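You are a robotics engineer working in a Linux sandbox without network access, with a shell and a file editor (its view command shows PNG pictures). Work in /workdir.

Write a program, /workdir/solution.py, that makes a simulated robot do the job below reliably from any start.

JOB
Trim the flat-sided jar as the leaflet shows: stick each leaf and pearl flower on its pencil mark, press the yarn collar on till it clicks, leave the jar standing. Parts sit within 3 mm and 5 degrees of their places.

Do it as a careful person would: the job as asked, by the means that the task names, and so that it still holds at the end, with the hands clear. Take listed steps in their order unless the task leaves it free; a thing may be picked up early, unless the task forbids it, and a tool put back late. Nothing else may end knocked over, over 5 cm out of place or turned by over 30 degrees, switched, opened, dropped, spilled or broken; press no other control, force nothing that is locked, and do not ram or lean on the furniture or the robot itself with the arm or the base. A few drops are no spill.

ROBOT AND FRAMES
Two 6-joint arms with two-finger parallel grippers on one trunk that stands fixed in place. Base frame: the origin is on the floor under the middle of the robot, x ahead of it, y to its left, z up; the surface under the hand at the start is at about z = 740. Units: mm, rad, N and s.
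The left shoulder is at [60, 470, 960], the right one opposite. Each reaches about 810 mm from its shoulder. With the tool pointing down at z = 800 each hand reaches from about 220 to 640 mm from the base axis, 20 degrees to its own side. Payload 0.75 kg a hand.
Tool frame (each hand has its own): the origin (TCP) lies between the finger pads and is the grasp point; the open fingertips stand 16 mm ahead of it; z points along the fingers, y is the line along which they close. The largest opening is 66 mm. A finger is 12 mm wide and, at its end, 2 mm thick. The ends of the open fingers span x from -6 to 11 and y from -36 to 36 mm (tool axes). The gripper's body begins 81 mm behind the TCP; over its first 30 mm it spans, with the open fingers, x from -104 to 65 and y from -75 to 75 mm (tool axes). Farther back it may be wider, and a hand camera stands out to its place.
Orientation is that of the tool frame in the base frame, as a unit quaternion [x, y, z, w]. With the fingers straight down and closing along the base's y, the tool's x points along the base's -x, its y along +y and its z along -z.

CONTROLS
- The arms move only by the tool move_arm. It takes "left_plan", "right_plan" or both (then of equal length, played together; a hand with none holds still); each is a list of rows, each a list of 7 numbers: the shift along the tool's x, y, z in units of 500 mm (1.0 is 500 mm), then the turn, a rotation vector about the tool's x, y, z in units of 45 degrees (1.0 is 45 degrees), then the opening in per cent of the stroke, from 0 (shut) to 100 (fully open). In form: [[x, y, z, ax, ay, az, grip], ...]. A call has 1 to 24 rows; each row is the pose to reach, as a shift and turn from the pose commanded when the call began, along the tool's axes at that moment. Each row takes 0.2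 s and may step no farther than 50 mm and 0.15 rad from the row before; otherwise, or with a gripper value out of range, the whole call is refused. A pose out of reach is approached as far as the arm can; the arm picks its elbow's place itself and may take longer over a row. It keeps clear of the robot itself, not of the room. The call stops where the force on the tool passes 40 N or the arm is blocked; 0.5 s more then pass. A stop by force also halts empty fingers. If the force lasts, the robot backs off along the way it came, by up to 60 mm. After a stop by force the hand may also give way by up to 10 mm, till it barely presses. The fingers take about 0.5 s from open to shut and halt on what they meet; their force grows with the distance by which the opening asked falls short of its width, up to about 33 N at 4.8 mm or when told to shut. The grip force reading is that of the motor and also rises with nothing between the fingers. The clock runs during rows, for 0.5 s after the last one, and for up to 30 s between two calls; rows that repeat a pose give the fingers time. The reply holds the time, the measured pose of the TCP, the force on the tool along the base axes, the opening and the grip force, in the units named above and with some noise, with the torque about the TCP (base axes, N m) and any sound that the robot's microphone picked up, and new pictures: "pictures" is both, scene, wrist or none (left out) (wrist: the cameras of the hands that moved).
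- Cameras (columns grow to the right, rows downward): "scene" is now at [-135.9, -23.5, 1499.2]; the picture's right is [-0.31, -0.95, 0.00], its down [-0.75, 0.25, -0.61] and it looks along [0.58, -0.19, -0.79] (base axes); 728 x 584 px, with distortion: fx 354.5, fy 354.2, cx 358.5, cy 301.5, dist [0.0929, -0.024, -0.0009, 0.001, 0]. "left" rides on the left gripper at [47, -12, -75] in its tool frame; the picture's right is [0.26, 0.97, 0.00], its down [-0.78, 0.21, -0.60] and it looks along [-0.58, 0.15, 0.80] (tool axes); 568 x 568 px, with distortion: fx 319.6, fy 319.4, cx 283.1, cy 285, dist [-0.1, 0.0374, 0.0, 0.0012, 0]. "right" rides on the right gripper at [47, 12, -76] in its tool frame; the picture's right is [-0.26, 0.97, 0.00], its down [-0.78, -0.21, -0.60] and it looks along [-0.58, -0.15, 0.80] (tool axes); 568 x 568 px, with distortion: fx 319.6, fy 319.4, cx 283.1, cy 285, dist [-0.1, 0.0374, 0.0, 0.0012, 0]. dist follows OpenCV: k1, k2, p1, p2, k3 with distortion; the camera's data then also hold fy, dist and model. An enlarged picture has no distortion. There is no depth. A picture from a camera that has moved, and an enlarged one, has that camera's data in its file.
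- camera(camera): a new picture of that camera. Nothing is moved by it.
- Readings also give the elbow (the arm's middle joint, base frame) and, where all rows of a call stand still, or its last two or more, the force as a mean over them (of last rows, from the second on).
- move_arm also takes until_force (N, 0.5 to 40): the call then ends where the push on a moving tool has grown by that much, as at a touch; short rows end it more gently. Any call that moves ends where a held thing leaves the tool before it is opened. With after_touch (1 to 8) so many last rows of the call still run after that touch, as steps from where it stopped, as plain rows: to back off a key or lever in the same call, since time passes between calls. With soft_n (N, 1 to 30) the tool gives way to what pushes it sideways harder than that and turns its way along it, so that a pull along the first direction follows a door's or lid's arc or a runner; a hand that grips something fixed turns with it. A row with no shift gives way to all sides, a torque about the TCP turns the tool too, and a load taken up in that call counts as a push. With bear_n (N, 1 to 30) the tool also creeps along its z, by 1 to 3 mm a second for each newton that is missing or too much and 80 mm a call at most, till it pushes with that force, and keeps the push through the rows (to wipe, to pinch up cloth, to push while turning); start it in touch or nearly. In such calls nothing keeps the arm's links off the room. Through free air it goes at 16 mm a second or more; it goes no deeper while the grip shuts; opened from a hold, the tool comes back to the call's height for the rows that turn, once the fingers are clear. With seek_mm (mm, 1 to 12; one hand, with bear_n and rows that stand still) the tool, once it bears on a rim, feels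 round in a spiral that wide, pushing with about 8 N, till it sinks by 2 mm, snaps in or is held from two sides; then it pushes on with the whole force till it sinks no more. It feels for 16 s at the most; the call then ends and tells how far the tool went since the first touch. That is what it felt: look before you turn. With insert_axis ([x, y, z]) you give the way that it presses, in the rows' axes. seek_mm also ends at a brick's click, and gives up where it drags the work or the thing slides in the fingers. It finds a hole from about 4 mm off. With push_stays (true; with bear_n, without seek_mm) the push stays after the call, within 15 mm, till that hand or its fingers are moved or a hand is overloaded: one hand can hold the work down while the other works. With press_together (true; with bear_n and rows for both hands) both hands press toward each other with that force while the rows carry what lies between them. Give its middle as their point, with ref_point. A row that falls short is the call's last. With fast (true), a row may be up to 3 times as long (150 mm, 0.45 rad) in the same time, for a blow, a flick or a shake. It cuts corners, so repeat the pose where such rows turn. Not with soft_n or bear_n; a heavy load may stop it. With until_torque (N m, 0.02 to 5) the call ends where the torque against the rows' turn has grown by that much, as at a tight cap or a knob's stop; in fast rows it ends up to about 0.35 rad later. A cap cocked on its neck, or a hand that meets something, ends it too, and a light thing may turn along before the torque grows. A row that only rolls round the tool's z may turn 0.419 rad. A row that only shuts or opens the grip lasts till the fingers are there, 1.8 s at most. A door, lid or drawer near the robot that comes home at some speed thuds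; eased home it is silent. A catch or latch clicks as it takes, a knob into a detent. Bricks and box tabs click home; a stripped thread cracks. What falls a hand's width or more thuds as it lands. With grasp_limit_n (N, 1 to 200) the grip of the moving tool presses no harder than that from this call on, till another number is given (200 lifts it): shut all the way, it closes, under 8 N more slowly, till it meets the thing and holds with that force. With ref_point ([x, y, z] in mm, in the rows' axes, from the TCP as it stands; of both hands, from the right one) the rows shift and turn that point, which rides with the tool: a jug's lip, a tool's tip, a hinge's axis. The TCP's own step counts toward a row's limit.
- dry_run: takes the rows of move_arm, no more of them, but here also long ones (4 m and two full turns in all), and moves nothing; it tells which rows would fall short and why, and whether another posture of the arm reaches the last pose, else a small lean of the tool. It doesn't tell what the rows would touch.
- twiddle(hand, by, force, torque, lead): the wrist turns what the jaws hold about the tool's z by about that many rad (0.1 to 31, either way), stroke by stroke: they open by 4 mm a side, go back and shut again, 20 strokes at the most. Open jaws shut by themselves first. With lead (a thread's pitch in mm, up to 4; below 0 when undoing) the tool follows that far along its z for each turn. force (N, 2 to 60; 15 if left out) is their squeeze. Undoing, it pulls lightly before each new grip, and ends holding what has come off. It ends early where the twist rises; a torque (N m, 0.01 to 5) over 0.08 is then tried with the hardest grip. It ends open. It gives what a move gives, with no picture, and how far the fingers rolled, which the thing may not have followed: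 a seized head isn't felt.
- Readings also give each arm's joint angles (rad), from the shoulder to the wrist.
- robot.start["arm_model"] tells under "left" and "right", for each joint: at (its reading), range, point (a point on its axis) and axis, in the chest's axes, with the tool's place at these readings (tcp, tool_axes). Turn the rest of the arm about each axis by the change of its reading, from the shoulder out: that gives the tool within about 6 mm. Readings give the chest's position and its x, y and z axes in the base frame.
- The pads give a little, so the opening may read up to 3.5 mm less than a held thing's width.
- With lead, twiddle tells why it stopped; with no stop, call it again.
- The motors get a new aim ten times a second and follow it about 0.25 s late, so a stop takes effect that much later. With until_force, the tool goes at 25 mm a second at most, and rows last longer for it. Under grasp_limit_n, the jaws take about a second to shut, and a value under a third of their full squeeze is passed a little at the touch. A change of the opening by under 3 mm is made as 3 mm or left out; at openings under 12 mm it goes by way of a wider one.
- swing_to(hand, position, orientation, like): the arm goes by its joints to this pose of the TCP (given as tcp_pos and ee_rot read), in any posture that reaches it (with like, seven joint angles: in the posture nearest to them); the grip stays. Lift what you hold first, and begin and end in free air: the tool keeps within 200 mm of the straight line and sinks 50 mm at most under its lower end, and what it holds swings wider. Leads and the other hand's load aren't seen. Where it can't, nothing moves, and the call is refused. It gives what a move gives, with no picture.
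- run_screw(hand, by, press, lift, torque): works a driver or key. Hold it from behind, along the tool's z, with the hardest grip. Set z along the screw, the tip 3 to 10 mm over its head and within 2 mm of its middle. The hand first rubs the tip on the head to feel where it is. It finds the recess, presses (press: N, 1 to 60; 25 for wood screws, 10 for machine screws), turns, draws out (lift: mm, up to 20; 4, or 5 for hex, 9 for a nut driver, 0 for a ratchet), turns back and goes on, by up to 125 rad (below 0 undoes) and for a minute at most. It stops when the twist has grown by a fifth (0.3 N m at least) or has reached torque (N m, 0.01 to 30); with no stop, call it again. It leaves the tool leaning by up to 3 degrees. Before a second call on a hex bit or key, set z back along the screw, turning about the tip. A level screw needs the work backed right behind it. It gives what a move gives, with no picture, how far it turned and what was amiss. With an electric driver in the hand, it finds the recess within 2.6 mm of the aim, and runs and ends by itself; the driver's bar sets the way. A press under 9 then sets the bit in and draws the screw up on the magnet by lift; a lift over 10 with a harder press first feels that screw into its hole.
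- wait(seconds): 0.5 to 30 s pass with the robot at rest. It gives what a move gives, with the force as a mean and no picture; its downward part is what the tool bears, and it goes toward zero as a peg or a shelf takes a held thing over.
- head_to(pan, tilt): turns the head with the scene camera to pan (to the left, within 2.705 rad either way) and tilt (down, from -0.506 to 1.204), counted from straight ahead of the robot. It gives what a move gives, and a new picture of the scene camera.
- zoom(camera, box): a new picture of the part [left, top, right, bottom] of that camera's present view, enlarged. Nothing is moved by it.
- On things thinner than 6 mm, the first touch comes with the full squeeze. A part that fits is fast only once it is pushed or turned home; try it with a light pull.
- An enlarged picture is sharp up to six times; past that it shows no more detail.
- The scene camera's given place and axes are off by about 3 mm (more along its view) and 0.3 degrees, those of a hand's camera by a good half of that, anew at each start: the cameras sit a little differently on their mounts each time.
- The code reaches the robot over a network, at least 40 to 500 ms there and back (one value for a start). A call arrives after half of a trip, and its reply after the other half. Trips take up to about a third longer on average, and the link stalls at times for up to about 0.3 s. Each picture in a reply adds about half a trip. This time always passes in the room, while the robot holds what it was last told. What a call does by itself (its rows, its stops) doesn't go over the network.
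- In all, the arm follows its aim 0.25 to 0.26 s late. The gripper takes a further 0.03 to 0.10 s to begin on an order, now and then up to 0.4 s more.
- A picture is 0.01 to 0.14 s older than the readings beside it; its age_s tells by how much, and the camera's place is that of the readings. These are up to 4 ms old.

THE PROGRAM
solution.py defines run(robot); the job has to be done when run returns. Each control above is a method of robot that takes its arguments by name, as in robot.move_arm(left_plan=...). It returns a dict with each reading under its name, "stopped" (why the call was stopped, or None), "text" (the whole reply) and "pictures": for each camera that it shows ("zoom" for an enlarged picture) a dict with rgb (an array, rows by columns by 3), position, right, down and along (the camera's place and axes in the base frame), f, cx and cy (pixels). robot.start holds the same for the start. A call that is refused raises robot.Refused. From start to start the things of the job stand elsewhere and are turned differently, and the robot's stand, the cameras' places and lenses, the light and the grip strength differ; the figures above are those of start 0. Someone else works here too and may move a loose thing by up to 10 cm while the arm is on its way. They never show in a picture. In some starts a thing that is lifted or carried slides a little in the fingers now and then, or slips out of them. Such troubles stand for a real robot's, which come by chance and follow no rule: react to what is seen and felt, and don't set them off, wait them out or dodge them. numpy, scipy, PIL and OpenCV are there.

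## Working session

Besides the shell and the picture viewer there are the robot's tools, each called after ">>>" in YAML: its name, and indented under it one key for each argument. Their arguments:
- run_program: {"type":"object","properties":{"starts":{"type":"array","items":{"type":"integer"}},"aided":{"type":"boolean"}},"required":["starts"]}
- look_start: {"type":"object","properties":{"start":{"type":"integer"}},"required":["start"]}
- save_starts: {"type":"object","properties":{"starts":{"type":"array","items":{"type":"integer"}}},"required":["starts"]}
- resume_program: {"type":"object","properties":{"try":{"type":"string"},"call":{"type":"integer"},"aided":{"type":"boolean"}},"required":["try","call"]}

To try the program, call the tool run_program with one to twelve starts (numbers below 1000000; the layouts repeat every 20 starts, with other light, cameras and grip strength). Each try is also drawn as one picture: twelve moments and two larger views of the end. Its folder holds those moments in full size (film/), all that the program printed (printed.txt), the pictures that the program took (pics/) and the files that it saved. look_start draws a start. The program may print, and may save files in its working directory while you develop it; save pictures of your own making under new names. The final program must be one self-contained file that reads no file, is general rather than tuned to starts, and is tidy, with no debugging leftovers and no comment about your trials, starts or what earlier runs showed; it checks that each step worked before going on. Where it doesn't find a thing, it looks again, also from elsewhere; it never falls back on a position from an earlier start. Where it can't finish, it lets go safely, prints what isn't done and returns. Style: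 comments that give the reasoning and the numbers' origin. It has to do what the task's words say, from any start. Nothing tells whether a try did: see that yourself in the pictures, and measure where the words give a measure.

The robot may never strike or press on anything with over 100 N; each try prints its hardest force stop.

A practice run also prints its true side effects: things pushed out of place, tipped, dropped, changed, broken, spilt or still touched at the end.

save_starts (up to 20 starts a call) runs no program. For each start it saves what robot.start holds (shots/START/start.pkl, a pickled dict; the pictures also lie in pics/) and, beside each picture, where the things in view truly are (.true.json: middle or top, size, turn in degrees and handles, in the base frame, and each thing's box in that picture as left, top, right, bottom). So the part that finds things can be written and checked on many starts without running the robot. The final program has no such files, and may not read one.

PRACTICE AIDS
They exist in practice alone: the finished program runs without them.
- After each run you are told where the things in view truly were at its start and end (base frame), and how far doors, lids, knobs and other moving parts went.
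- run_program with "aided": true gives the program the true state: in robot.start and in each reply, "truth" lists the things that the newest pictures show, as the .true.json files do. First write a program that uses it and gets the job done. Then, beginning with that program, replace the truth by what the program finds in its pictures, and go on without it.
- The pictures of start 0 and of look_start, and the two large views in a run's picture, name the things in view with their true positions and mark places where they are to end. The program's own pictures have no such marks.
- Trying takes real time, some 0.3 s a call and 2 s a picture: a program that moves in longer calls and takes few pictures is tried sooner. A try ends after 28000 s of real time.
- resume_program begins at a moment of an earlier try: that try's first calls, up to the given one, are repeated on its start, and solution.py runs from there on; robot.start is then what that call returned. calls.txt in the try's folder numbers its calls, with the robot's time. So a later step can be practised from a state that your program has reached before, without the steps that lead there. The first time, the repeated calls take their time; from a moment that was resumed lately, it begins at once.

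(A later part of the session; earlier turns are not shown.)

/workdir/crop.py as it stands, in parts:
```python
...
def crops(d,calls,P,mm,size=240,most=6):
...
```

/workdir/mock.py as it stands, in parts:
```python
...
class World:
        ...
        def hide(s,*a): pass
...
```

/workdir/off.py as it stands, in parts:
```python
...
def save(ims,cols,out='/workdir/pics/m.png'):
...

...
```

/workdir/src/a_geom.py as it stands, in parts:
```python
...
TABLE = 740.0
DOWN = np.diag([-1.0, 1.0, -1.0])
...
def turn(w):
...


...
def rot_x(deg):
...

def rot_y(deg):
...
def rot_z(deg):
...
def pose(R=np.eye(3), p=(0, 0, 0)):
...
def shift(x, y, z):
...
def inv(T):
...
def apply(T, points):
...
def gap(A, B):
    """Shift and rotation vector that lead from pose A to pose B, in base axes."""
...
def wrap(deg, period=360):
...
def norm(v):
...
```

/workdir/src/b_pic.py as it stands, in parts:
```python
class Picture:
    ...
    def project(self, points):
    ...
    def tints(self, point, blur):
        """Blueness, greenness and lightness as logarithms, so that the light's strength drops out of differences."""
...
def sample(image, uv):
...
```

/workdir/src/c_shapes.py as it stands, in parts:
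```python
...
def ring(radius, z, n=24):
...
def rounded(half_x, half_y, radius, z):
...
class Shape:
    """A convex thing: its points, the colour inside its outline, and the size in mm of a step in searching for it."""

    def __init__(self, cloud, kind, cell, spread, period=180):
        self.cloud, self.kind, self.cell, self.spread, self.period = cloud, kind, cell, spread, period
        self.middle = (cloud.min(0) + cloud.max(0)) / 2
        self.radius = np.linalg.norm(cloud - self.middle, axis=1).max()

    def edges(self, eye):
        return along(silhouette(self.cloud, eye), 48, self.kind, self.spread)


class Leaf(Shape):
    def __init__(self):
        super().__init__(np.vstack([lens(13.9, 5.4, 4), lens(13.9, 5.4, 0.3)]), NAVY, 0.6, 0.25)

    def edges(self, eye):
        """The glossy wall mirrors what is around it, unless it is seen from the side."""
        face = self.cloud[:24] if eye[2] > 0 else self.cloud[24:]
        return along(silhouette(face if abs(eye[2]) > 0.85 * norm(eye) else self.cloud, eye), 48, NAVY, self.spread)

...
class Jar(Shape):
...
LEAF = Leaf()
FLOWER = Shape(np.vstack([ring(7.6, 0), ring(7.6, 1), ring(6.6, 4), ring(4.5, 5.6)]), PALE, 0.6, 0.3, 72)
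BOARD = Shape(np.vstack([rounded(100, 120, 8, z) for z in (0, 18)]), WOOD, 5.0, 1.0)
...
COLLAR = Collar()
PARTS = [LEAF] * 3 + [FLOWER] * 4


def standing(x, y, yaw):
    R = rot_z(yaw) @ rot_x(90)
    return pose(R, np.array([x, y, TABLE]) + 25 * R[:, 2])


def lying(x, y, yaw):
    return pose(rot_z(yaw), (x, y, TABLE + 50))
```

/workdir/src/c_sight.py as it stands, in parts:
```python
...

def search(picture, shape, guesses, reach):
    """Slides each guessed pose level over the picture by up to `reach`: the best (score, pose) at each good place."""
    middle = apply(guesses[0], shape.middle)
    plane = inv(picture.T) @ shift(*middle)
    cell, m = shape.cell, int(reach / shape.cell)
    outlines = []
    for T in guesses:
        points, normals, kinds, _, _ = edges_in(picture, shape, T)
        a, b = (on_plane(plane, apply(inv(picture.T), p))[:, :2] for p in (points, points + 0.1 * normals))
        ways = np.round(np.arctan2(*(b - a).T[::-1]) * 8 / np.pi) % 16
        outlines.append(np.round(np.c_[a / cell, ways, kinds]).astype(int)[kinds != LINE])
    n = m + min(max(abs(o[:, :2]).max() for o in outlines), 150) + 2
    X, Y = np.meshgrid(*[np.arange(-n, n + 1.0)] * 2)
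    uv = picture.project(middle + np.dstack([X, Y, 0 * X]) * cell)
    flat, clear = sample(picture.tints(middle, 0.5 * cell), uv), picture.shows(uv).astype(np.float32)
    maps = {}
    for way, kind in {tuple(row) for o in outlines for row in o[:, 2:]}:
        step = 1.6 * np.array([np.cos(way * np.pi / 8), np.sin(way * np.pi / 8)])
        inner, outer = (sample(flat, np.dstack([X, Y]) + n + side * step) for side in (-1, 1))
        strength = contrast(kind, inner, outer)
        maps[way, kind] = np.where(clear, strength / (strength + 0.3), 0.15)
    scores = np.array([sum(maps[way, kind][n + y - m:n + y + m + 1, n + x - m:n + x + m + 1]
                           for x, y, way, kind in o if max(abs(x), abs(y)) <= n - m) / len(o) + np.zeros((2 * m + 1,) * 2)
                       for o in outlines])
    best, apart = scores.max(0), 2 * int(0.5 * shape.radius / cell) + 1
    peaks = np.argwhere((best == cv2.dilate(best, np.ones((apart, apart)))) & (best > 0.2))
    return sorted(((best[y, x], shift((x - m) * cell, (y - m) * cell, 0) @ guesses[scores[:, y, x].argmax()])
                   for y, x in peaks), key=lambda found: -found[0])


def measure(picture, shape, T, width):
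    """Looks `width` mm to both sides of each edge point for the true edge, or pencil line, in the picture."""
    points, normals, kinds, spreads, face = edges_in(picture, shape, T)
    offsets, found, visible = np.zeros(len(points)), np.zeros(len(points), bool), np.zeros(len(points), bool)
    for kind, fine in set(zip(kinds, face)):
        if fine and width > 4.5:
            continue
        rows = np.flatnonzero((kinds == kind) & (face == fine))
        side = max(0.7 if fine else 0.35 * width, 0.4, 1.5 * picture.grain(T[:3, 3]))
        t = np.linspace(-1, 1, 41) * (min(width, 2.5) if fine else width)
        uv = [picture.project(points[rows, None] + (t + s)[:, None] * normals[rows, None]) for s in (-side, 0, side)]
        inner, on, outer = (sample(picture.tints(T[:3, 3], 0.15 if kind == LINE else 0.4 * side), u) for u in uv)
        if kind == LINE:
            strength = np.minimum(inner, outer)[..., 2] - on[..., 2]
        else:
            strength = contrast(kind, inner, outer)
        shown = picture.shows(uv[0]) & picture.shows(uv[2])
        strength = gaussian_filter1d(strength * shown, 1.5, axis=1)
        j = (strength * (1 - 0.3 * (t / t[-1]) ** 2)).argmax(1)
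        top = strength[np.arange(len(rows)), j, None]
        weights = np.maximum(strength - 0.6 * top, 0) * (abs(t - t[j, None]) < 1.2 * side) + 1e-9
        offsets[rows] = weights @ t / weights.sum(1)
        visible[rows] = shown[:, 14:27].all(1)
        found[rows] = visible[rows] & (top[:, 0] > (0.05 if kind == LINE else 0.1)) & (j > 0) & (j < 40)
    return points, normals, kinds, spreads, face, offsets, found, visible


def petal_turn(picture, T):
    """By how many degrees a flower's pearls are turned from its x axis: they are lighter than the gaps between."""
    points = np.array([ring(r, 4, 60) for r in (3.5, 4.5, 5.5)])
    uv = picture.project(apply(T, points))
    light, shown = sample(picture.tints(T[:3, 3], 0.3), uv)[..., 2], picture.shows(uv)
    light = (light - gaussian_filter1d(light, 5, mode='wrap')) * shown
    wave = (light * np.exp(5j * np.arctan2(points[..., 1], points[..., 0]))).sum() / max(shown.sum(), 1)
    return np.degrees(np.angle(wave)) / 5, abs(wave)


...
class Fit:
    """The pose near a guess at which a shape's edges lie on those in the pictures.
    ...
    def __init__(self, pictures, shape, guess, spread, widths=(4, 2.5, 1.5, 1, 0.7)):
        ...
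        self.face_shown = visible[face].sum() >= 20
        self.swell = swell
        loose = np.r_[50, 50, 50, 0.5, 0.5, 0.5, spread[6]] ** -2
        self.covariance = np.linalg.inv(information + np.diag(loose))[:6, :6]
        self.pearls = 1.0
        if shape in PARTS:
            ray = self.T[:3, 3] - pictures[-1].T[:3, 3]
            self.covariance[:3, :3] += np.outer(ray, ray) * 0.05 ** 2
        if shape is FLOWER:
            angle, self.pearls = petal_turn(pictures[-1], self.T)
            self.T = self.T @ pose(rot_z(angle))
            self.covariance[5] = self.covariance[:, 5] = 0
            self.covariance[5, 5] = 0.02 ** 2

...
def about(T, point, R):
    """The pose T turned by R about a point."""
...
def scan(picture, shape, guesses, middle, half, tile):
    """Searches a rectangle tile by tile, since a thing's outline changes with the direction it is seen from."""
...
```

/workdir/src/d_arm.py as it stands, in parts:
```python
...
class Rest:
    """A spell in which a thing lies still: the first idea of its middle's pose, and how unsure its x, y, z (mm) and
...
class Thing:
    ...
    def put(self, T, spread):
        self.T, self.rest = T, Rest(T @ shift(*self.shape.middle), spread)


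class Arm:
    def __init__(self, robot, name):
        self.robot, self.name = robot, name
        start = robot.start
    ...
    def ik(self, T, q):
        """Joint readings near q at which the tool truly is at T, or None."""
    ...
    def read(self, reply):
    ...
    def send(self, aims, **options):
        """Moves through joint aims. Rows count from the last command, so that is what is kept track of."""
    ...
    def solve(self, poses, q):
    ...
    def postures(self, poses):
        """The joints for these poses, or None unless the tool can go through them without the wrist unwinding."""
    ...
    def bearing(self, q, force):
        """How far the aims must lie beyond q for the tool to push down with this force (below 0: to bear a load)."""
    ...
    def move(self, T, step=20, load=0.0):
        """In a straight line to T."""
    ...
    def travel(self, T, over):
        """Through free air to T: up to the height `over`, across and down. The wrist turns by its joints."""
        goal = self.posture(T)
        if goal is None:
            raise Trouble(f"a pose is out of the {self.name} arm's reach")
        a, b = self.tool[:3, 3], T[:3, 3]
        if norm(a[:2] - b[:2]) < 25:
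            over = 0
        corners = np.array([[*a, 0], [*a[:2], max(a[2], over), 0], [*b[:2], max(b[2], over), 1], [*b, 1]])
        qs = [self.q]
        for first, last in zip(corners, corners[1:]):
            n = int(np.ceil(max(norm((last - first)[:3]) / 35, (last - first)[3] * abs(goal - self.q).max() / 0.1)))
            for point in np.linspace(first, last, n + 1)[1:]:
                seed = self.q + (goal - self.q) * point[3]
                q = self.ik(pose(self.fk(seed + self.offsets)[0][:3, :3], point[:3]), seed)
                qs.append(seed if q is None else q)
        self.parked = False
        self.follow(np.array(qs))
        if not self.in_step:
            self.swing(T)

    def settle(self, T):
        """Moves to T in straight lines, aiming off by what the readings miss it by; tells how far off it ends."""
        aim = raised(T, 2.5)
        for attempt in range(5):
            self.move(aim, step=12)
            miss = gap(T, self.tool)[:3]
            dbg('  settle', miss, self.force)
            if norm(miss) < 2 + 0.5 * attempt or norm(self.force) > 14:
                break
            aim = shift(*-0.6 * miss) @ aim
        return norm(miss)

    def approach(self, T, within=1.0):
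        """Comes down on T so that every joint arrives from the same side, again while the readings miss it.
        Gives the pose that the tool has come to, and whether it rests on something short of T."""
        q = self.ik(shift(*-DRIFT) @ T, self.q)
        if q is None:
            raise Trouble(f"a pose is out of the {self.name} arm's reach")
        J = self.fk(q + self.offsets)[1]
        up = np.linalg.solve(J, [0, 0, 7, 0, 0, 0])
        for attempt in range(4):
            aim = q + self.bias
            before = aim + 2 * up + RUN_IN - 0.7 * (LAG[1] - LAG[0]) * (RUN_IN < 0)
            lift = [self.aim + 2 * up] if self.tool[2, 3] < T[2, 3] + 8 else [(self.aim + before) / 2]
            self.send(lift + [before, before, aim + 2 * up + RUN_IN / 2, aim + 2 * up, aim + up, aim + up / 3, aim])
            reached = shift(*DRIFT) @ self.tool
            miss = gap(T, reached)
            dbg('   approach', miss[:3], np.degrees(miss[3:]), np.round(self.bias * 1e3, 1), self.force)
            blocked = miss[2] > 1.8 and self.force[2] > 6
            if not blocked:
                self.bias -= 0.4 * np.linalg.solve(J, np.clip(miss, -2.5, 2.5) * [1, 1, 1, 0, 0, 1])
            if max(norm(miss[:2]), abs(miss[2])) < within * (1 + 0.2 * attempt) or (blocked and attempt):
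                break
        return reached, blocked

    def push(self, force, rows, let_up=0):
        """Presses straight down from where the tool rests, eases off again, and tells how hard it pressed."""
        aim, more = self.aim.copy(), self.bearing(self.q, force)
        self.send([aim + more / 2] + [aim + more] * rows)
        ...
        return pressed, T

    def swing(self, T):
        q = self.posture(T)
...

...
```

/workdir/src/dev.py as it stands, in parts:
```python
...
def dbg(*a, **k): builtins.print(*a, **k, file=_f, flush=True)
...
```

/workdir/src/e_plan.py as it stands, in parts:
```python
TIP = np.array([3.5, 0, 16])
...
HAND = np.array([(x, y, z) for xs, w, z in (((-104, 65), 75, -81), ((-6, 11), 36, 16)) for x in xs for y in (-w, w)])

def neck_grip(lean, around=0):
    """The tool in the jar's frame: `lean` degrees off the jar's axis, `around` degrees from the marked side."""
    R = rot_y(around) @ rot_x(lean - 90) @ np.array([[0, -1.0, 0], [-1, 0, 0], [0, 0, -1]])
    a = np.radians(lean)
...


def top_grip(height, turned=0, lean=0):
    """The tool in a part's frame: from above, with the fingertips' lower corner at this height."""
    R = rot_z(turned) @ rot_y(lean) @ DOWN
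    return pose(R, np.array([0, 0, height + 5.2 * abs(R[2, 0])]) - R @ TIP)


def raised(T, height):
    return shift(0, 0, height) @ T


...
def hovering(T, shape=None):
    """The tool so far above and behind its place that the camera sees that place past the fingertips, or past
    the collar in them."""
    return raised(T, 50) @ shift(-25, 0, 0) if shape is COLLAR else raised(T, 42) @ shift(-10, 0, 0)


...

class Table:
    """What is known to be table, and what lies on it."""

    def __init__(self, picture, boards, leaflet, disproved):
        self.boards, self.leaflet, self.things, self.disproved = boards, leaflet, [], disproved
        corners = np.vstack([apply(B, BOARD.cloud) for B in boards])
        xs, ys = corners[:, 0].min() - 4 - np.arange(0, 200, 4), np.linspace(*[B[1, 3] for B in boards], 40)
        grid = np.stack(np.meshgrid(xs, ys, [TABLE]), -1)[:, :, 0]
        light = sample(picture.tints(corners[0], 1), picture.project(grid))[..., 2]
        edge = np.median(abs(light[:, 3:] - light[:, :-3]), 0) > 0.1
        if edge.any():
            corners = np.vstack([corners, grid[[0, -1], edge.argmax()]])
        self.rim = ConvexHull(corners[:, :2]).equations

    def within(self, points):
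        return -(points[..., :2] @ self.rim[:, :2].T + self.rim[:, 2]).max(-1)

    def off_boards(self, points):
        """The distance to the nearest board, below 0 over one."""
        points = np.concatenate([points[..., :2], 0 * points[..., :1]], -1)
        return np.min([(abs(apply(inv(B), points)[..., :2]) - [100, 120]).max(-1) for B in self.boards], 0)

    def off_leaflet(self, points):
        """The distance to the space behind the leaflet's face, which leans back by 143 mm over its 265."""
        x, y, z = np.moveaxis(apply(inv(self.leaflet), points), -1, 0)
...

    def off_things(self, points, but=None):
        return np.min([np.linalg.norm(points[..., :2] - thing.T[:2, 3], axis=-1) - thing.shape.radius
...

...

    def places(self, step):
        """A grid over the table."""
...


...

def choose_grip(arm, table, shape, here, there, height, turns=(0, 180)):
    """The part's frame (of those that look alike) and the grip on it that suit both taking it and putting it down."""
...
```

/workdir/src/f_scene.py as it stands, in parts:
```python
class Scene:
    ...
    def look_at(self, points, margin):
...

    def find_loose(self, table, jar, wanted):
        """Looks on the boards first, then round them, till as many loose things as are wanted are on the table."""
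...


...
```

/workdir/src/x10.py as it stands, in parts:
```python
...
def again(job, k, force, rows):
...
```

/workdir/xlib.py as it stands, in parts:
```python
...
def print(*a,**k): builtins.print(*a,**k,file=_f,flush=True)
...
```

View /workdir/start0/pics/000_scene.png

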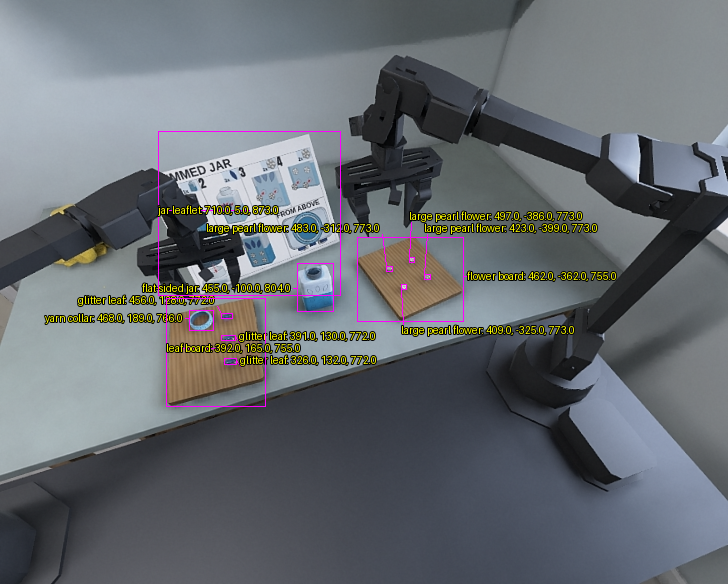

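```bash
cd /workdir && cp -r src old/src_036 && python3 - <<'EOF'
import re
def sub(f, a, b, n=1):
    s = open(f).read()
    assert s.count(a) >= 1, (f, a[:60])
    open(f, 'w').write(s.replace(a, b) if n == 0 else s.replace(a, b, n))
def block(f, start, end, new):
    s = open(f).read()
    i = s.index(start); j = s.index(end, i + 1) if end else len(s)
    open(f, 'w').write(s[:i] + new + s[j:])

# ---- arm
block('src/d_arm.py', '    def settle(self, T):', '    def approach(', '''    def settle(self, T):
        """Moves to T in a straight line, then aims off by what the joints miss it by; tells how far off it ends."""
        self.move(raised(T, 2.5), step=12)
        goal = self.ik(T, self.q)
        for attempt in range(5):
            miss = norm(gap(T, self.tool)[:3])
            dbg('  settle', gap(T, self.tool)[:3], self.force)
            if goal is None or miss < 2.2 + 0.4 * attempt or norm(self.force) > 14:
                break
            self.send([self.aim + goal - self.q] * 2)
        return norm(gap(T, self.tool)[:3])

''')
block('src/d_arm.py', '    def push(self', '    def swing(', '''    def push(self, force, ramp=8):
        """Presses straight down from where the tool rests, harder over so many rows, holds that for a second and
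        eases off again. Tells how hard it pressed, and where the tool was then."""
        aim, more = self.aim.copy(), self.bearing(self.q, force)
        self.send([aim + more * min(row / ramp, 1) for row in range(1, ramp + 4)])
        pressed, T = self.force[2], self.tool
        self.send([aim + more / 2, aim])
        return pressed, T

''')
sub('src/d_arm.py', "if norm(a[:2] - b[:2]) < 25:", "if norm(a[:2] - b[:2]) < 25 and norm(gap(self.tool, T)[3:]) < 0.6:")
sub('src/d_arm.py', '''        self.T, self.rest = T, Rest(T @ shift(*self.shape.middle), spread)
''', '''        self.T, self.rest = T, Rest(T @ shift(*self.shape.middle), spread)

    @property
    def middle(self):
        return apply(self.T, self.shape.middle)
''')
EOF
cat exp.txt; cat src/x12.py src/x11.py; python3 crop.py 2>/dev/null | head -3; cat crop.py | head -30; head -30 starts.txt
```

```text
032_start102
72
arm.read(robot.wait(seconds=0.5)); log("wait"); off(*P(12))
exec(open('/workdir/src/x11.py').read().split('def run')[0])
RUN, N, PLAN = open('/workdir/exp.txt').read().split('\n')[:3]
def run(robot):
    def press_part(self, arm, part, k, grip):
        top = part.T @ shift(0, 0, part.shape.cloud[:, 2].max()) @ grip
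        arm.jaws(0)
        arm.approach(raised(top, 0.7), within=1.3)
        def P(f, rows=5):
            aim, more = arm.aim.copy(), arm.bearing(arm.q, f)
            arm.send([aim + more / 2] + [aim + more] * rows); log('P%g' % f); return aim, more
        def log(t): print(t, arm.force, gap(top, arm.tool)[:3].round(1))
        def off(aim, more, lift=0):
            arm.send([aim + more / 2, aim] + [aim - arm.bearing(arm.q, lift)] * 3 * (lift > 0)); log('off')
        log('at')
        exec(PLAN, dict(globals(), robot=self.robot, **{k: v for k, v in locals().items() if k != "robot"}))
        self.rise(arm, top)
        o = self.check_part(arm, part, k); print(o[:3, 3])
        self.jar.shape.stuck[k] = MARKS[k] @ o
        self.table.things.remove(part)
    Job.press_part = press_part
    job = upto(robot, RUN, int(N))
    job.tip_jar()
    job.jar_views = (lambda f: lambda arm: f(arm)[:1] if arm is job.right else [])(job.jar_views)
    try: job.check_trim(); print('STUCK')
    except Trouble as t: print('FELL')
class Cut(Exception): pass
def upto(robot, d, N):
    rec = Rec(robot, '/workdir/runs/' + d, N); job = Job(rec); stick = job.stick
    def cut(k):
        if rec.n >= N: raise Cut
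        stick(k)
    job.stick = cut
    try: job.work()
    except Cut: pass
    job.stick = stick
    return job
def run(robot):
    job = upto(robot, '032_start102', 78)
    job.tip_jar()
    try: job.check_trim(); print('all there')
    except Trouble as t: print(t, list(job.jar.shape.stuck))
from off import *
def crops(d,calls,P,mm,size=240,most=6):
    out=[]
    for i,(n,k,r) in enumerate(records(glob.glob('runs/'+d)[0])):
        if calls[0]<=i<=calls[1] and r and r['pictures']:
            p=pic(r); uv=p.project(np.array(P,float))
            if p.inside(uv,10) and len(out)<most:
                h=mm/p.grain(np.array(P,float)); s=size/(2*h)
                im=cv2.warpAffine(p.rgb,np.array([[s,0,(h-uv[0])*s],[0,s,(h-uv[1])*s]]),(size,size),flags=cv2.INTER_CUBIC)
                cv2.putText(im,f'{i} {k.get("camera","head")[0]} {p.grain(np.array(P,float)):.2f}',(3,14),0,.5,(255,255,0),1); out.append(im)
    while len(out)<most: out.append(np.zeros((size,size,3),np.uint8))
    return out
if __name__=='__main__':
    save(crops('032_start108',(305,345),(443,-1,743),35)+crops('032_start102',(305,324),(383,-110,745),35)+crops('032_start106',(350,400),(381,-127,745),35),6)
--- 0 [338.5, 99.2, 1001.8] [288.2, -205.1, 1113.3] [-0.318, 0.911] [0.0, -0.1, 959.9] [-135.9  -23.5 1499.2]
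    flat-sided jar [455.0, -100.0, 804.0] [76.0, 50.0, 129.0] -90.0 0 [740.0, 869.0]
    glitter leaf [326.0, 132.0, 772.0] [28.0, 11.0, 4.0] -92.0 0 [770.0, 774.0]
    glitter leaf [391.0, 130.0, 772.0] [28.0, 11.0, 4.0] -92.0 0 [770.0, 774.0]
    glitter leaf [456.0, 128.0, 772.0] [28.0, 11.0, 4.0] -92.0 0 [770.0, 774.0]
    large pearl flower [409.0, -325.0, 773.0] [16.0, 15.0, 6.0] -80.0 0 [770.0, 776.0]
    large pearl flower [423.0, -399.0, 773.0] [16.0, 15.0, 6.0] -63.0 0 [770.0, 776.0]
    large pearl flower [483.0, -312.0, 773.0] [16.0, 15.0, 6.0] -46.0 0 [770.0, 776.0]
    large pearl flower [497.0, -386.0, 773.0] [16.0, 15.0, 6.0] -29.0 0 [770.0, 776.0]
    yarn collar [468.0, 189.0, 766.0] [51.0, 51.0, 16.0] -77.0 0 [758.0, 773.0]
    leaf board [392.0, 165.0, 755.0] [200.0, 240.0, 30.0] -92.0 0 [740.0, 770.0]
    jar leaflet [710.0, 5.0, 873.0] [420.0, 193.0, 265.0] -78.0 0 [740.0, 1005.0]
    flower board [462.0, -362.0, 755.0] [200.0, 240.0, 30.0] -80.0 0 [740.0, 770.0]
--- 1 [287.1, 29.6, 1064.4] [359.6, -212.8, 1060.8] [-0.017, 1.045] [0.0, -0.0, 960.0] [-1.4020e+02 -1.3000e+00  1.4897e+03]
    flat-sided jar [455.0, -100.0, 804.0] [76.0, 50.0, 129.0] -90.0 0 [740.0, 869.0]
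    glitter leaf [330.0, 141.0, 772.0] [28.0, 11.0, 4.0] -86.0 0 [770.0, 774.0]
    glitter leaf [395.0, 146.0, 772.0] [28.0, 11.0, 4.0] -86.0 0 [770.0, 774.0]
    glitter leaf [460.0, 150.0, 772.0] [28.0, 11.0, 4.0] -86.0 0 [770.0, 774.0]
    large pearl flower [344.0, -278.0, 773.0] [16.0, 15.0, 6.0] -87.0 0 [770.0, 776.0]
    large pearl flower [348.0, -353.0, 773.0] [16.0, 15.0, 6.0] -70.0 0 [770.0, 776.0]
    large pearl flower [419.0, -273.0, 773.0] [16.0, 15.0, 6.0] -53.0 0 [770.0, 776.0]
    large pearl flower [423.0, -348.0, 773.0] [16.0, 15.0, 6.0] -36.0 0 [770.0, 776.0]
    yarn collar [271.0, 103.0, 762.0] [51.0, 51.0, 16.0] -8.0 41 [737.0, 787.0]
    flower board [391.0, -320.0, 755.0] [200.0, 240.0, 30.0] -87.0 0 [740.0, 770.0]
    leaf board [393.0, 181.0, 755.0] [200.0, 240.0, 30.0] -86.0 0 [740.0, 770.0]
    jar leaflet [702.0, -119.0, 873.0] [420.0, 193.0, 265.0] -86.0 0 [740.0, 1005.0]
--- 2 [321.7, 146.2, 1059.4] [326.0, -135.1, 1002.6] [-0.093, 1.018] [0.1, 0.0, 960.0] [-138.8   -6.4 1491.6]
    flat-sided jar [505.0, -50.0, 804.0] [76.0, 50.0, 129.0] -90.0 0 [740.0, 869.0]
    glitter leaf [401.0, 195.0, 772.0] [28.0, 11.0, 4.0] -79.0 0 [770.0, 774.0]
    glitter leaf [465.0, 208.0, 772.0] [28.0, 11.0, 4.0] -79.0 0 [770.0, 774.0]
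```

```bash
cd /workdir && python3 - <<'EOF'
from crop import *
import re
L=open('runs/032_start108/dbg.txt').read()
print([l[:400] for l in L.split('\n') if l.startswith('SURVEY')][:2])
save(crops('032_start108',(305,345),(443,-1,743),35,300,4)+crops('032_start108',(60,110),(440,185,765),45,300,4),4)
EOF
```

```text
['SURVEY 16 [ 429.28 -103.03  740.  ] -89.75220790149885 True [(0, [506.0, 258.0, 761.0]), (1, [473.0, 138.0, 766.0]), (1, [341.0, 148.0, 766.0]), (1, [407.0, 143.0, 766.0]), (2, [499.0, -309.0, 766.0]), (2, [408.0, -366.0, 766.0]), (2, [425.0, -291.0, 766.0]), (2, [482.0, -383.0, 766.0])]', 'SURVEY 74 [362.48 -81.73 790.  ] 34.772592922725025 True [(0, [507.0, 258.0, 761.0]), (1, [330.0, 123.0, 766.0]), (1, [408.0, 143.0, 766.0]), (1, [474.0, 138.0, 766.0]), (2, [500.0, -309.0, 766.0]), (2, [409.0, -366.0, 766.0]), (2, [426.0, -292.0, 766.0]), (2, [483.0, -384.0, 766.0])]']
```

View /workdir/pics/m.png

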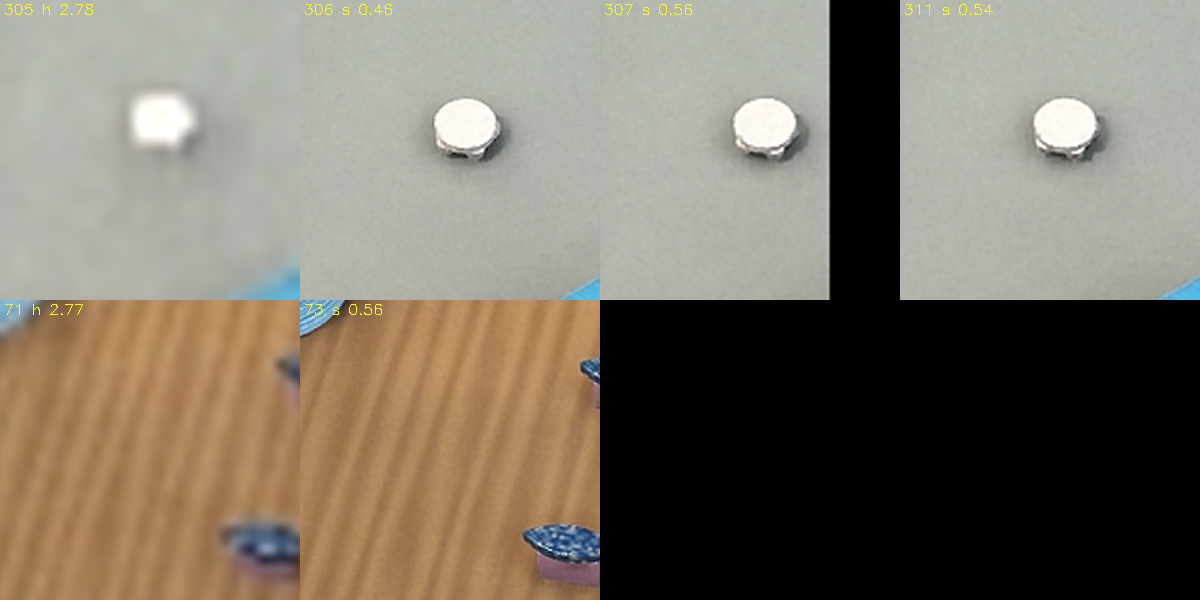

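```bash
cd /workdir && python3 - <<'EOF'
from crop import *
save(crops('032_start108',(300,345),(341,148,770),25,300,2)+crops('032_start108',(300,345),(425,-291,770),25,300,2)+crops('032_start108',(75,130),(341,148,770),25,300,4),4)
EOF
```

```text
(no output)
```

View /workdir/pics/m.png

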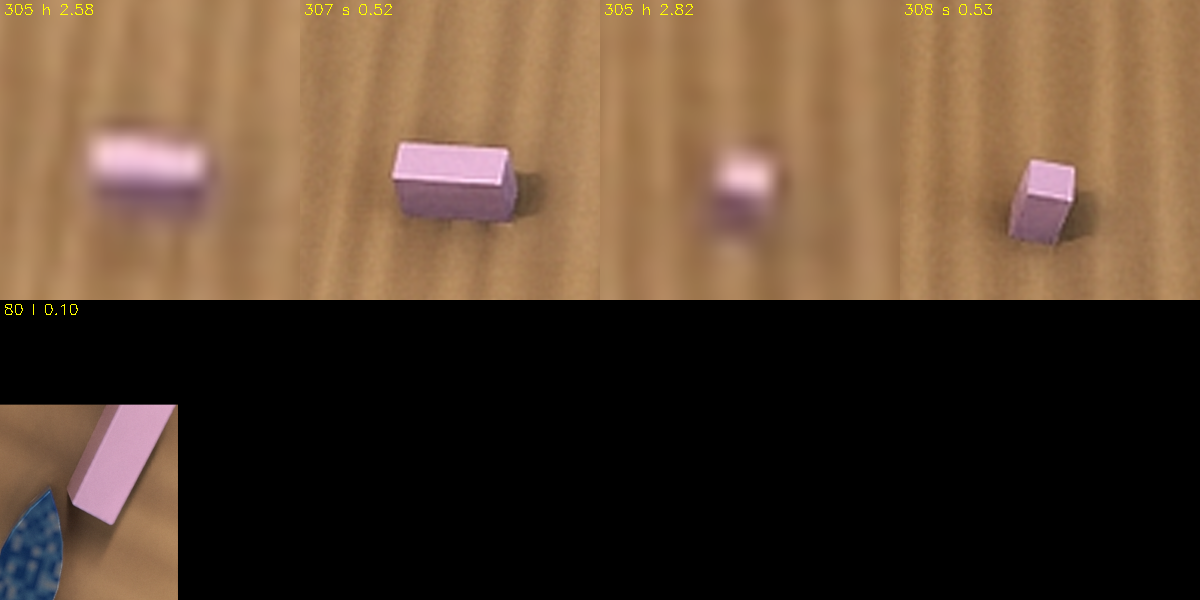

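```bash
cd /workdir && cat > ed.py <<'EOF'
def sub(f, a, b, n=1):
    s = open(f).read()
    assert s.count(a) >= 1, (f, a[:60])
    open(f, 'w').write(s.replace(a, b) if n == 0 else s.replace(a, b, n))
def block(f, start, end, new):
    s = open(f).read()
    i = s.index(start); j = s.index(end, i + 1) if end else len(s)
    open(f, 'w').write(s[:i] + new + s[j:])
EOF
python3 - <<'EOF'
from ed import *
# ---- shapes
f='src/c_shapes.py'
sub(f, '''    def __init__(self, cloud, kind, cell, spread, period=180):''', '''    def __init__(self, cloud, kind=None, cell=None, spread=None, period=180):''')
sub(f, '''        self.radius = np.linalg.norm(cloud - self.middle, axis=1).max()

''', '''        self.radius = np.linalg.norm(cloud - self.middle, axis=1).max()
        self.planes = np.unique(ConvexHull(cloud).equations.round(4), axis=0)

    def distance(self, T, points):
        """How far points are at least from the thing when it is at T; below 0 inside it."""
        return (apply(inv(T), points) @ self.planes[:, :3].T + self.planes[:, 3]).max(-1)

    def posed(self, R, middle):
        return pose(R, middle) @ shift(*-self.middle)

    def turned_over(self, T):
        return T @ self.posed(rot_x(180), self.middle)

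''')
sub(f, '''PARTS = [LEAF] * 3 + [FLOWER] * 4
''', '''PARTS = [LEAF] * 3 + [FLOWER] * 4
POSTS = {part: Shape(np.vstack([rounded(half, 3.8, 1, z) for z in (0, -12)])) for part, half in ((LEAF, 9.5), (FLOWER, 3.8))}
JAR_NECK = Shape(apply(Jar.UPRIGHT, np.vstack([ring(21, v) for v in (110, 129)])))


def attitudes(shape, step):
    """Turns that cover the ways in which a fallen thing can lie, lean or stand, with headings `step` degrees apart."""
    if shape is LEAF:
        return [rot_z(h) @ rot_y(pitch) @ rot_x(roll) for pitch in (0, -25, 25, -55, 55) for roll in (0, 90, -45, 45)
                for h in range(0, 180, step)]
    tilts = (20, 40, 65, 90) + (115, 145) * (shape is FLOWER)
    return [np.eye(3), rot_x(180)] + [rot_z(h) @ rot_y(tilt) for tilt in tilts for h in range(0, 360, 2 * step)]
''')

# ---- sight
f='src/c_sight.py'
sub(f, '''def search(picture, shape, guesses, reach):
    """Slides each guessed pose level over the picture by up to `reach`: the best (score, pose) at each good place."""
''', '''def slide(picture, shape, guesses, reach):
    """Slides each guessed pose level over the picture by up to `reach`: a map for each of how well its edges fit."""
''')
block(f, '    scores = np.array([sum(maps', 'def measure(', '''    return np.array([sum(maps[way, kind][n + y - m:n + y + m + 1, n + x - m:n + x + m + 1]
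                         for x, y, way, kind in o if max(abs(x), abs(y)) <= n - m) / len(o) + np.zeros((2 * m + 1,) * 2, np.float32)
                     for o in outlines])


def search(picture, shape, guesses, reach):
    """The best (score, pose) at each good place within `reach` of the guesses, the best place first."""
    scores, cell = slide(picture, shape, guesses, reach), shape.cell
    best, apart, m = scores.max(0), 2 * int(0.5 * shape.radius / cell) + 1, scores.shape[1] // 2
    peaks = np.argwhere((best == cv2.dilate(best, np.ones((apart, apart)))) & (best > 0.2))
    return sorted(((best[y, x], shift((x - m) * cell, (y - m) * cell, 0) @ guesses[scores[:, y, x].argmax()])
                   for y, x in peaks), key=lambda found: -found[0])


''')
sub(f, '''        if shape is FLOWER:
            angle, self.pearls''', '''        if shape is FLOWER and facing(pictures[-1], self.T) > 0.3:
            angle, self.pearls''')
sub(f, '''def petal_turn(''', '''def facing(picture, T):
    """The cosine of the angle at which the camera sees the z side of a frame."""
    eye = apply(inv(T), picture.T[:3, 3])
    return eye[2] / norm(eye)


def petal_turn(''')
s=open(f).read()
s+='''def crossing(rays, near):
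    """The point nearest to lines of sight (eye, direction), and the widest miss. It stays at `near` as far as they leave that open."""
    across = [np.eye(3) - np.outer(way, way) / (way @ way) for _, way in rays]
    point = np.linalg.solve(sum(across) + 0.002 * np.eye(3), sum(A @ eye for A, (eye, _) in zip(across, rays)) + 0.002 * near)
    return point, max(norm(A @ (point - eye)) for A, (eye, _) in zip(across, rays))


def fit_freely(pictures, shape, middle):
    """The fit of a thing that may be turned any way, to pictures from several sides that agree on its middle."""
    guesses = [shape.posed(R, middle) for R in attitudes(shape, 10)]
    scores = sum(slide(picture, shape, guesses, 2.5 * shape.cell).max((1, 2)) for picture in pictures)
    fits = [Fit(pictures, shape, guesses[i], [3, 3, 3, 0.3, 0.3, 0.3]) for i in np.argsort(-scores)[:5]]
    best = max(fits, key=lambda fit: fit.share)
    up = best.T[:3, 2] * np.sign(best.T[2, 2])
    if up[2] > 0.95:
        level = Fit(pictures, shape, about(best.T, middle, turn(np.cross(up, [0, 0, 1]))), [3, 3, 3, 1e-3, 1e-3, 0.3])
        if up[2] > 0.99 or level.share > best.share - 0.05:
            return level
    return best


'''
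open(f,'w').write(s)

# ---- plan
f='src/e_plan.py'
sub(f, '''

def neck_grip(''', '''GRIPPER = np.array([(x, side * w, z) for x, w, z in ((-106, 24, -104), (-22, 77, -77), (22, 77, -77), (67, 27, -76))
                    for side in (-1, 0, 1)])


def fingers(opening):
    """Points on the fingers, which are wedges with a tip of 10.4 by 2.2 mm."""
    return np.array([(x, side * (opening / 2 + thick), 16 - t) for t in (0, 5, 11, 19, 32, 50) for side in (-1, 1)
                     for x in (-1.7 - 0.36 * t, 3.5, 8.7 + 0.2 * t) for thick in (0, 2.2 + 0.44 * t)])


def width(shape, held):
    """The width between the jaws of a thing that has this pose in the tool's frame."""
    return 42.0 if isinstance(shape, Jar) else np.ptp(apply(held, shape.cloud)[:, 1])


def neck_grip(''')
block(f, 'def top_grip(', 'def raised(', '''def top_grip(height, turned=0, lean=0):
    """The tool in a part's frame: from above, with the fingertips' lower corner at this height. The more the tool
    leans, the less of the pads is beside a flat part, so the nearer that corner comes to its middle."""
    R, corner = rot_z(turned) @ rot_y(lean) @ DOWN, np.clip(lean / 35, -1, 1)
    return pose(R, [0, 0, height + 5.2 * (1 - abs(corner)) * abs(R[2, 0])] - R @ (TIP - [5.2 * corner, 0, 0]))


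''')
sub(f, "else raised(T, 42) @ shift(-10, 0, 0)", "else raised(T, 14) @ shift(-10, 0, -28)")
block(f, 'class Table:', '    def within(', '''class Table:
    """What is known to be table, and what stands and lies on it."""

    def __init__(self):
        self.boards = self.leaflet = self.rim = self.jar = None
        self.things, self.posts, self.disproved, self.failed_grips = [], [], [], []

    def lay_out(self, picture, boards, leaflet):
        self.boards, self.leaflet, self.things = boards, leaflet, []
        corners = np.vstack([apply(B, BOARD.cloud) for B in boards])
        xs, ys = corners[:, 0].min() - 4 - np.arange(0, 200, 4), np.linspace(*[B[1, 3] for B in boards], 40)
        grid = np.stack(np.meshgrid(xs, ys, [TABLE]), -1)[:, :, 0]
        light = sample(picture.tints(corners[0], 1), picture.project(grid))[..., 2]
        edge = np.median(abs(light[:, 3:] - light[:, :-3]), 0) > 0.1
        if edge.any():
            corners = np.vstack([corners, grid[[0, -1], edge.argmax()]])
        self.rim = ConvexHull(corners[:, :2]).equations

    def others(self, but=None):
        """The shapes and poses of the stuck parts and of the loose things."""
        return ([(PARTS[k], self.jar.T @ T) for k, T in self.jar.shape.stuck.items()]
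                + [(thing.shape, thing.T) for thing in self.things if thing is not but])

''')
block(f, '    def off_things(', '    def places(', '''    def off_things(self, points):
        return np.min([np.linalg.norm(points[..., :2] - thing.T[:2, 3], axis=-1) - thing.shape.radius
                       for thing in self.things] + [np.full(points.shape[:-1], 999.0)], 0)

    def room(self, points):
        return np.minimum(self.off_boards(points), self.off_things(points))

    def off_bodies(self, points, but):
        """The distance to the jar, the posts and the other parts. A part may lie on the jar, so that counts 4 mm lower."""
        bodies = [(self.jar.shape, raised(self.jar.T, -4)), (JAR_NECK, self.jar.T), *self.others(but)]
        return np.min([shape.distance(T, points) for shape, T in bodies + [(post.shape, post.T) for post in self.posts]], 0)

    def above_ground(self, points):
        return np.minimum(points[..., 2] - TABLE, np.maximum(self.off_boards(points), points[..., 2] - TABLE - 18))

    def clears(self, T, part, places=np.zeros(3)):
        """Whether the gripper's body is free of everything with the tool at T, shifted by each of `places`."""
        body = apply(T, GRIPPER) + places[..., None, :]
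        return ((np.minimum(self.above_ground(body), self.off_bodies(body, part)).min(-1) > 0)
                & (self.off_leaflet(apply(T, HAND) + places[..., None, :]).min(-1) > 12))

    def finger_room(self, T, part, opening):
        """The room round the open fingers at T, up to the 4 mm that are enough; 6 mm less where such a grip has failed."""
        points = apply(T, fingers(opening))
        failed = sum(norm(apply(T, TIP) - apply(F, TIP)) < 10 and abs(T[:3, 1] @ F[:3, 1]) > 0.9 for F in self.failed_grips)
        return min(self.above_ground(points + [0, 0, 4]).min(), self.off_bodies(points, part).min(), 4) - 6 * failed

''')
block(f, 'def choose_grip(', None, '''def choose_grip(arm, table, part, here, there, opening):
    """How to take a part that lies flat at `here` and to put it down at `there`: the room round the fingers, the
    part's frame (of those that look alike) and the grip in that frame; or None."""
    shape, options = part.shape, []
    height, turns = (-3, range(0, 360, 30)) if shape is COLLAR else (0.5, (0, 180))
    for lean in (0, 15, -15, 30, -30):
        for turned in turns:
            grip = top_grip(height, turned, lean)
            end = arm.postures([there @ grip, hovering(there @ grip, shape)])
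            if end is None or table.off_leaflet(apply(there @ grip, HAND)).min() < 12:
                continue
            for P in [here @ pose(rot_z(a)) for a in range(0, 360, shape.period)]:
                first = arm.postures([P @ grip, hovering(P @ grip)])
                if first is not None and table.clears(P @ grip, part):
                    room = table.finger_room(P @ grip, part, opening)
                    spare = min(table.off_leaflet(apply(T @ grip, HAND)).min() for T in (P, there))
                    options.append((0.6 * abs(lean) - 5 * room + abs(first[0, 5]) + abs(end[0, 5]) + 40 / spare, room, P, grip))
        if any(room > 3 for _, room, _, _ in options):
            break
    return min(options, key=lambda option: option[0])[1:] if options else None


def choose_spot(arm, owner, table, part, held, lean):
    """The tool's pose for putting a held part down with this lean, on a free spot near the arm that is to use it."""
    places = table.places(12)
    off = table.off_boards(places)
    places[:, 2] = TABLE + 18 * (off < 0)
    spare = np.min([abs(off), table.within(places), table.off_bodies(places + [0, 0, 6], part)], 0)
    far = [np.linalg.norm((places - point)[:, :2], axis=1) for point in (owner.points[1], arm.points[1], part.middle)]
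    cost = np.maximum(far[0], 440) + 0.3 * far[2] - 5 * places[:, 2]
    free = np.flatnonzero((spare > part.shape.radius + 18) & (far[1] < 660))
    places, options = places[free[np.argsort(cost[free])]][:400], []
    for turned in range(0, 360, 20):
        T = top_grip(0, turned, lean)
        T = shift(*-apply(T @ held, part.shape.middle)[:2], -min(apply(T @ held, part.shape.cloud)[:, 2].min(), 0)) @ T
        for rank in np.flatnonzero(table.clears(T, part, places))[:200:4]:
            qs = arm.postures([shift(*places[rank]) @ T, hovering(shift(*places[rank]) @ T)])
            if qs is not None:
                options.append((rank / 20 + abs(qs[0, [3, 5]]).sum(), shift(*places[rank]) @ T))
                break
    return min(options, key=lambda option: option[0])[1] if options else None


def closing_ways(part):
    """The level lines along which the jaws can close on a part: the grip's heading, and the sine of the angle by
    which that line misses a width of the part. A leaf is taken by its sides or tips, a round thing across."""
    x, y, z = part.T[:3, :3].T
    if part.shape is LEAF:
        return [(np.degrees(np.arctan2(axis[1], axis[0])) + side, abs(axis[2]) + penalty)
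                for axis, penalty in ((y, 0), (x, 0.15)) for side in (90, -90)]
    return [(turned, abs(rot_z(turned)[:, 1] @ z)) for turned in np.degrees(np.arctan2(z[1], z[0])) + np.arange(0, 360, 15)]


def choose_regrip(arm, owner, table, part):
    """How to take a part that lies badly and to put it down as nearly face up as can be: the tool's two poses and the
    opening, or None. The tool rolls it about the line between the pads by leaning one way first and the other way
    after. Let go within 65 degrees of face up, it falls flat."""
    middle, face = part.middle, part.T[:3, 2]
    floor = apply(part.T, part.shape.cloud)[:, 2].min()
    options = []
    for turned, skewed in closing_ways(part):
        forward = rot_z(turned)[:, 0]
        tilt = np.degrees(np.arctan2(face @ forward, face[2]))
        for lean in (0, 15, -15, 30, -30, 38, -38, 45, -45, 51, -51) if skewed < 0.65 else ():
            T = shift(*middle[:2], 0) @ top_grip(max(floor + 0.5, middle[2] - 3), turned, lean)
            if table.clears(T, part) and arm.postures([T, hovering(T)]) is not None:
                opening = min(width(part.shape, inv(T) @ part.T) + (15 if part.shape is COLLAR else 8), 66)
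                cost = 30 * skewed + 0.12 * abs(lean) - 6 * table.finger_room(T, part, opening)
                for last in (0, 15, -15, 30, -30, 45, -45, 52, -54, -60, -66, -72):
                    left = abs(wrap(tilt + last - lean))
                    options.append((cost + 0.08 * abs(last) + 0.25 * left + min(max(left - 60, 0), 20), T, opening, last))
    refused = set()
    for _, T, opening, last in sorted(options, key=lambda option: option[0]):
        if last not in refused:
            spot = choose_spot(arm, owner, table, part, inv(T) @ part.T, last)
            if spot is not None:
                return T, spot, opening
            refused.add(last)
    return None


''')

# ---- scene
f='src/f_scene.py'
block(f, '    def find_loose(self, table, jar, wanted):', None, '''    def find_loose(self, table, wanted):
        """Looks on the boards first, then round them, till as many loose things as are wanted are on the table: first
        for those that lie as they were laid out, then for fallen ones."""
        steps = [(0, 0), (80, 100), (80, -100), (-80, 100), (-80, -100)]
        middles, pictures = [B[:2, 3] + step for step in steps for B in table.boards], {}
        for fallen in (False, True):
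            for i, middle in enumerate(middles):
                if len(table.things) < sum(wanted.values()):
                    pictures[i] = pictures.get(i) or self.look_at([*middle, TABLE + 25], 160)
                    find_loose(pictures[i], middle, 180, table, wanted, fallen)


def resting(T, shape, eye, table):
    """Moves a pose along the line of sight to what the thing can lie on: with the doubt about its height."""
    middle, lowest = apply(T, shape.middle), apply(T, shape.cloud)[:, 2].min()

    def at(height):
        return shift(*(middle - eye) * (height - lowest) / (middle[2] - eye[2])) @ T

    u, v, _ = apply(inv(table.jar.T) @ at(TABLE + 50), shape.middle)
    if table.jar.T[2, 2] > 0.9 and abs(u) < 36 and 0 < v < 110:
        return at(TABLE + 50), 2
    if table.off_boards(apply(at(TABLE + 18), shape.middle)) < 0:
        return at(TABLE + (18 if shape is COLLAR else 26)), 6
    return at(TABLE), 2


def stands_out(picture, T):
    """Whether the middle of a flower is lighter than what is round it, by 15 per cent: it is white on both sides."""
    middle = apply(T, FLOWER.middle)
    inner, outer = (np.median(sample(picture.tints(middle, 0.5), picture.project(middle + ring(r, 0))[None])[..., 2]) for r in (2, 13))
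    return inner - outer > 0.14


def find_loose(picture, middle, half, table, wanted, fallen):
    """Adds what a picture shows in a square round `middle` to the table's things, up to the numbers wanted."""
    jar = table.jar
    laid_out = {COLLAR: [np.eye(3)] + [rot_z(a) @ rot_y(40) for a in range(0, 360, 30)],
                LEAF: [rot_z(a) for a in range(0, 180, 12)], FLOWER: [np.eye(3)]}
    if jar.T[2, 2] < 0.9:
        picture.hide(apply(jar.T, jar.shape.cloud))
    for shape, least in ((COLLAR, 0.25), (LEAF, 0.4), (FLOWER, 0.22)):
        missing = wanted.get(shape, 0) - sum(thing.shape is shape for thing in table.things)
        if not missing:
            continue
        for other, T in table.others():
            picture.hide(apply(T, other.cloud * 1.15))
        guesses = [shape.posed(R, (0, 0, TABLE + 25)) for R in (attitudes(shape, 20) if fallen else laid_out[shape])]
        slack = 0.2 if fallen or shape is COLLAR else 0.003
        for score, T in scan(picture, shape, guesses, middle, (half, half), 120)[:30]:
            if score < least or not missing:
                break
            fit = Fit([picture], shape, T, [3, 3, 2, slack, slack, 0.2])
            T, height = resting(fit.T, shape, picture.T[:3, 3], table)
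            place = apply(T, shape.middle)
            taken = [apply(U, other.middle) for other, U in table.others()] + table.disproved
            right = (fit.share > 0.65 and (shape is not FLOWER or stands_out(picture, fit.T)) if fallen
                     else fit.good and fit.pearls > 0.035)
            dbg('  loose?', fallen, shape.kind, place, f'{score:.2f} {fit.share:.2f} {fit.pearls:.2f}') if right else 0
            if (right and table.within(place) > -130 and table.off_leaflet(place) > 5
                    and all(norm((place - other)[:2]) > 10 for other in taken)):
                table.things.append(Thing(shape, T, (6, 6, height, 1.0 if shape is FLOWER else 0.1)))
                missing -= 1


''')
EOF
```

```text
(no output)
```

```bash
cd /workdir && wc -l src/[a-w]_*.py && grep -n "^def \|^class " src/e_plan.py src/f_scene.py src/c_sight.py | cut -c1-110 && diff -q old/src_036/g_job.py src/g_job.py; ls src/*.py | tr '\n' ' '
```

```text
   76 src/a_geom.py
  147 src/b_pic.py
  158 src/c_shapes.py
  241 src/c_sight.py
  377 src/d_arm.py
  300 src/e_plan.py
  119 src/f_scene.py
  553 src/g_job.py
 1971 total
src/e_plan.py:8:def fingers(opening):
src/e_plan.py:14:def width(shape, held):
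src/e_plan.py:19:def neck_grip(lean, around=0):
src/e_plan.py:26:def top_grip(height, turned=0, lean=0):
src/e_plan.py:33:def raised(T, height):
src/e_plan.py:37:def backed(T):
src/e_plan.py:42:def hovering(T, shape=None):
src/e_plan.py:48:def flipped(J):
src/e_plan.py:52:def is_upright(J):
src/e_plan.py:56:def upper_side(J):
src/e_plan.py:61:def rising(J, n=15):
src/e_plan.py:68:def on_its_back(J):
src/e_plan.py:72:def gliding(J, to, angle, n=None):
src/e_plan.py:80:def outline(left, right, low, high):
src/e_plan.py:89:class Table:
src/e_plan.py:158:def tipping(arm, J, leans=(70, 80, 60)):
src/e_plan.py:168:def beyond_reach(arms, J, places=np.zeros(3)):
src/e_plan.py:175:def choose_bed(table, arms):
src/e_plan.py:192:def choose_meeting(table, arms, J):
src/e_plan.py:203:def carrying(arm, J, to, angle):
src/e_plan.py:220:def choose_grip(arm, table, part, here, there, opening):
src/e_plan.py:242:def choose_spot(arm, owner, table, part, held, lean):
src/e_plan.py:263:def closing_ways(part):
src/e_plan.py:273:def choose_regrip(arm, owner, table, part):
src/f_scene.py:1:class Scene:
src/f_scene.py:67:def resting(T, shape, eye, table):
src/f_scene.py:82:def stands_out(picture, T):
src/f_scene.py:89:def find_loose(picture, middle, half, table, wanted, fallen):
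src/c_sight.py:1:def ramp(x, low, high):
src/c_sight.py:5:def likeness(kind, tints):
src/c_sight.py:16:def contrast(kind, inner, outer):
src/c_sight.py:21:def edges_in(picture, shape, T):
src/c_sight.py:30:def slide(picture, shape, guesses, reach):
src/c_sight.py:56:def search(picture, shape, guesses, reach):
src/c_sight.py:65:def measure(picture, shape, T, width):
src/c_sight.py:92:def facing(picture, T):
src/c_sight.py:98:def petal_turn(picture, T):
src/c_sight.py:108:def glitter(picture, T):
src/c_sight.py:115:def alike(pattern, other):
src/c_sight.py:121:class Fit:
src/c_sight.py:167:def about(T, point, R):
src/c_sight.py:172:def spun(T, shape, angles):
src/c_sight.py:176:def unsure(picture, shape, guesses):
src/c_sight.py:184:def scan(picture, shape, guesses, middle, half, tile):
src/c_sight.py:201:def recognise(picture, shape, expected, spread, reach, others=()):
src/c_sight.py:221:def crossing(rays, near):
src/c_sight.py:228:def fit_freely(pictures, shape, middle):
src/a_geom.py src/b_pic.py src/c_shapes.py src/c_sight.py src/d_arm.py src/dev.py src/e_plan.py src/f_scene.py src/g_job.py src/x1.py src/x10.py src/x11.py src/x12.py src/x2.py src/x3.py src/x4.py src/x5.py src/x6.py src/x7.py src/x8.py src/x9.py 
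```

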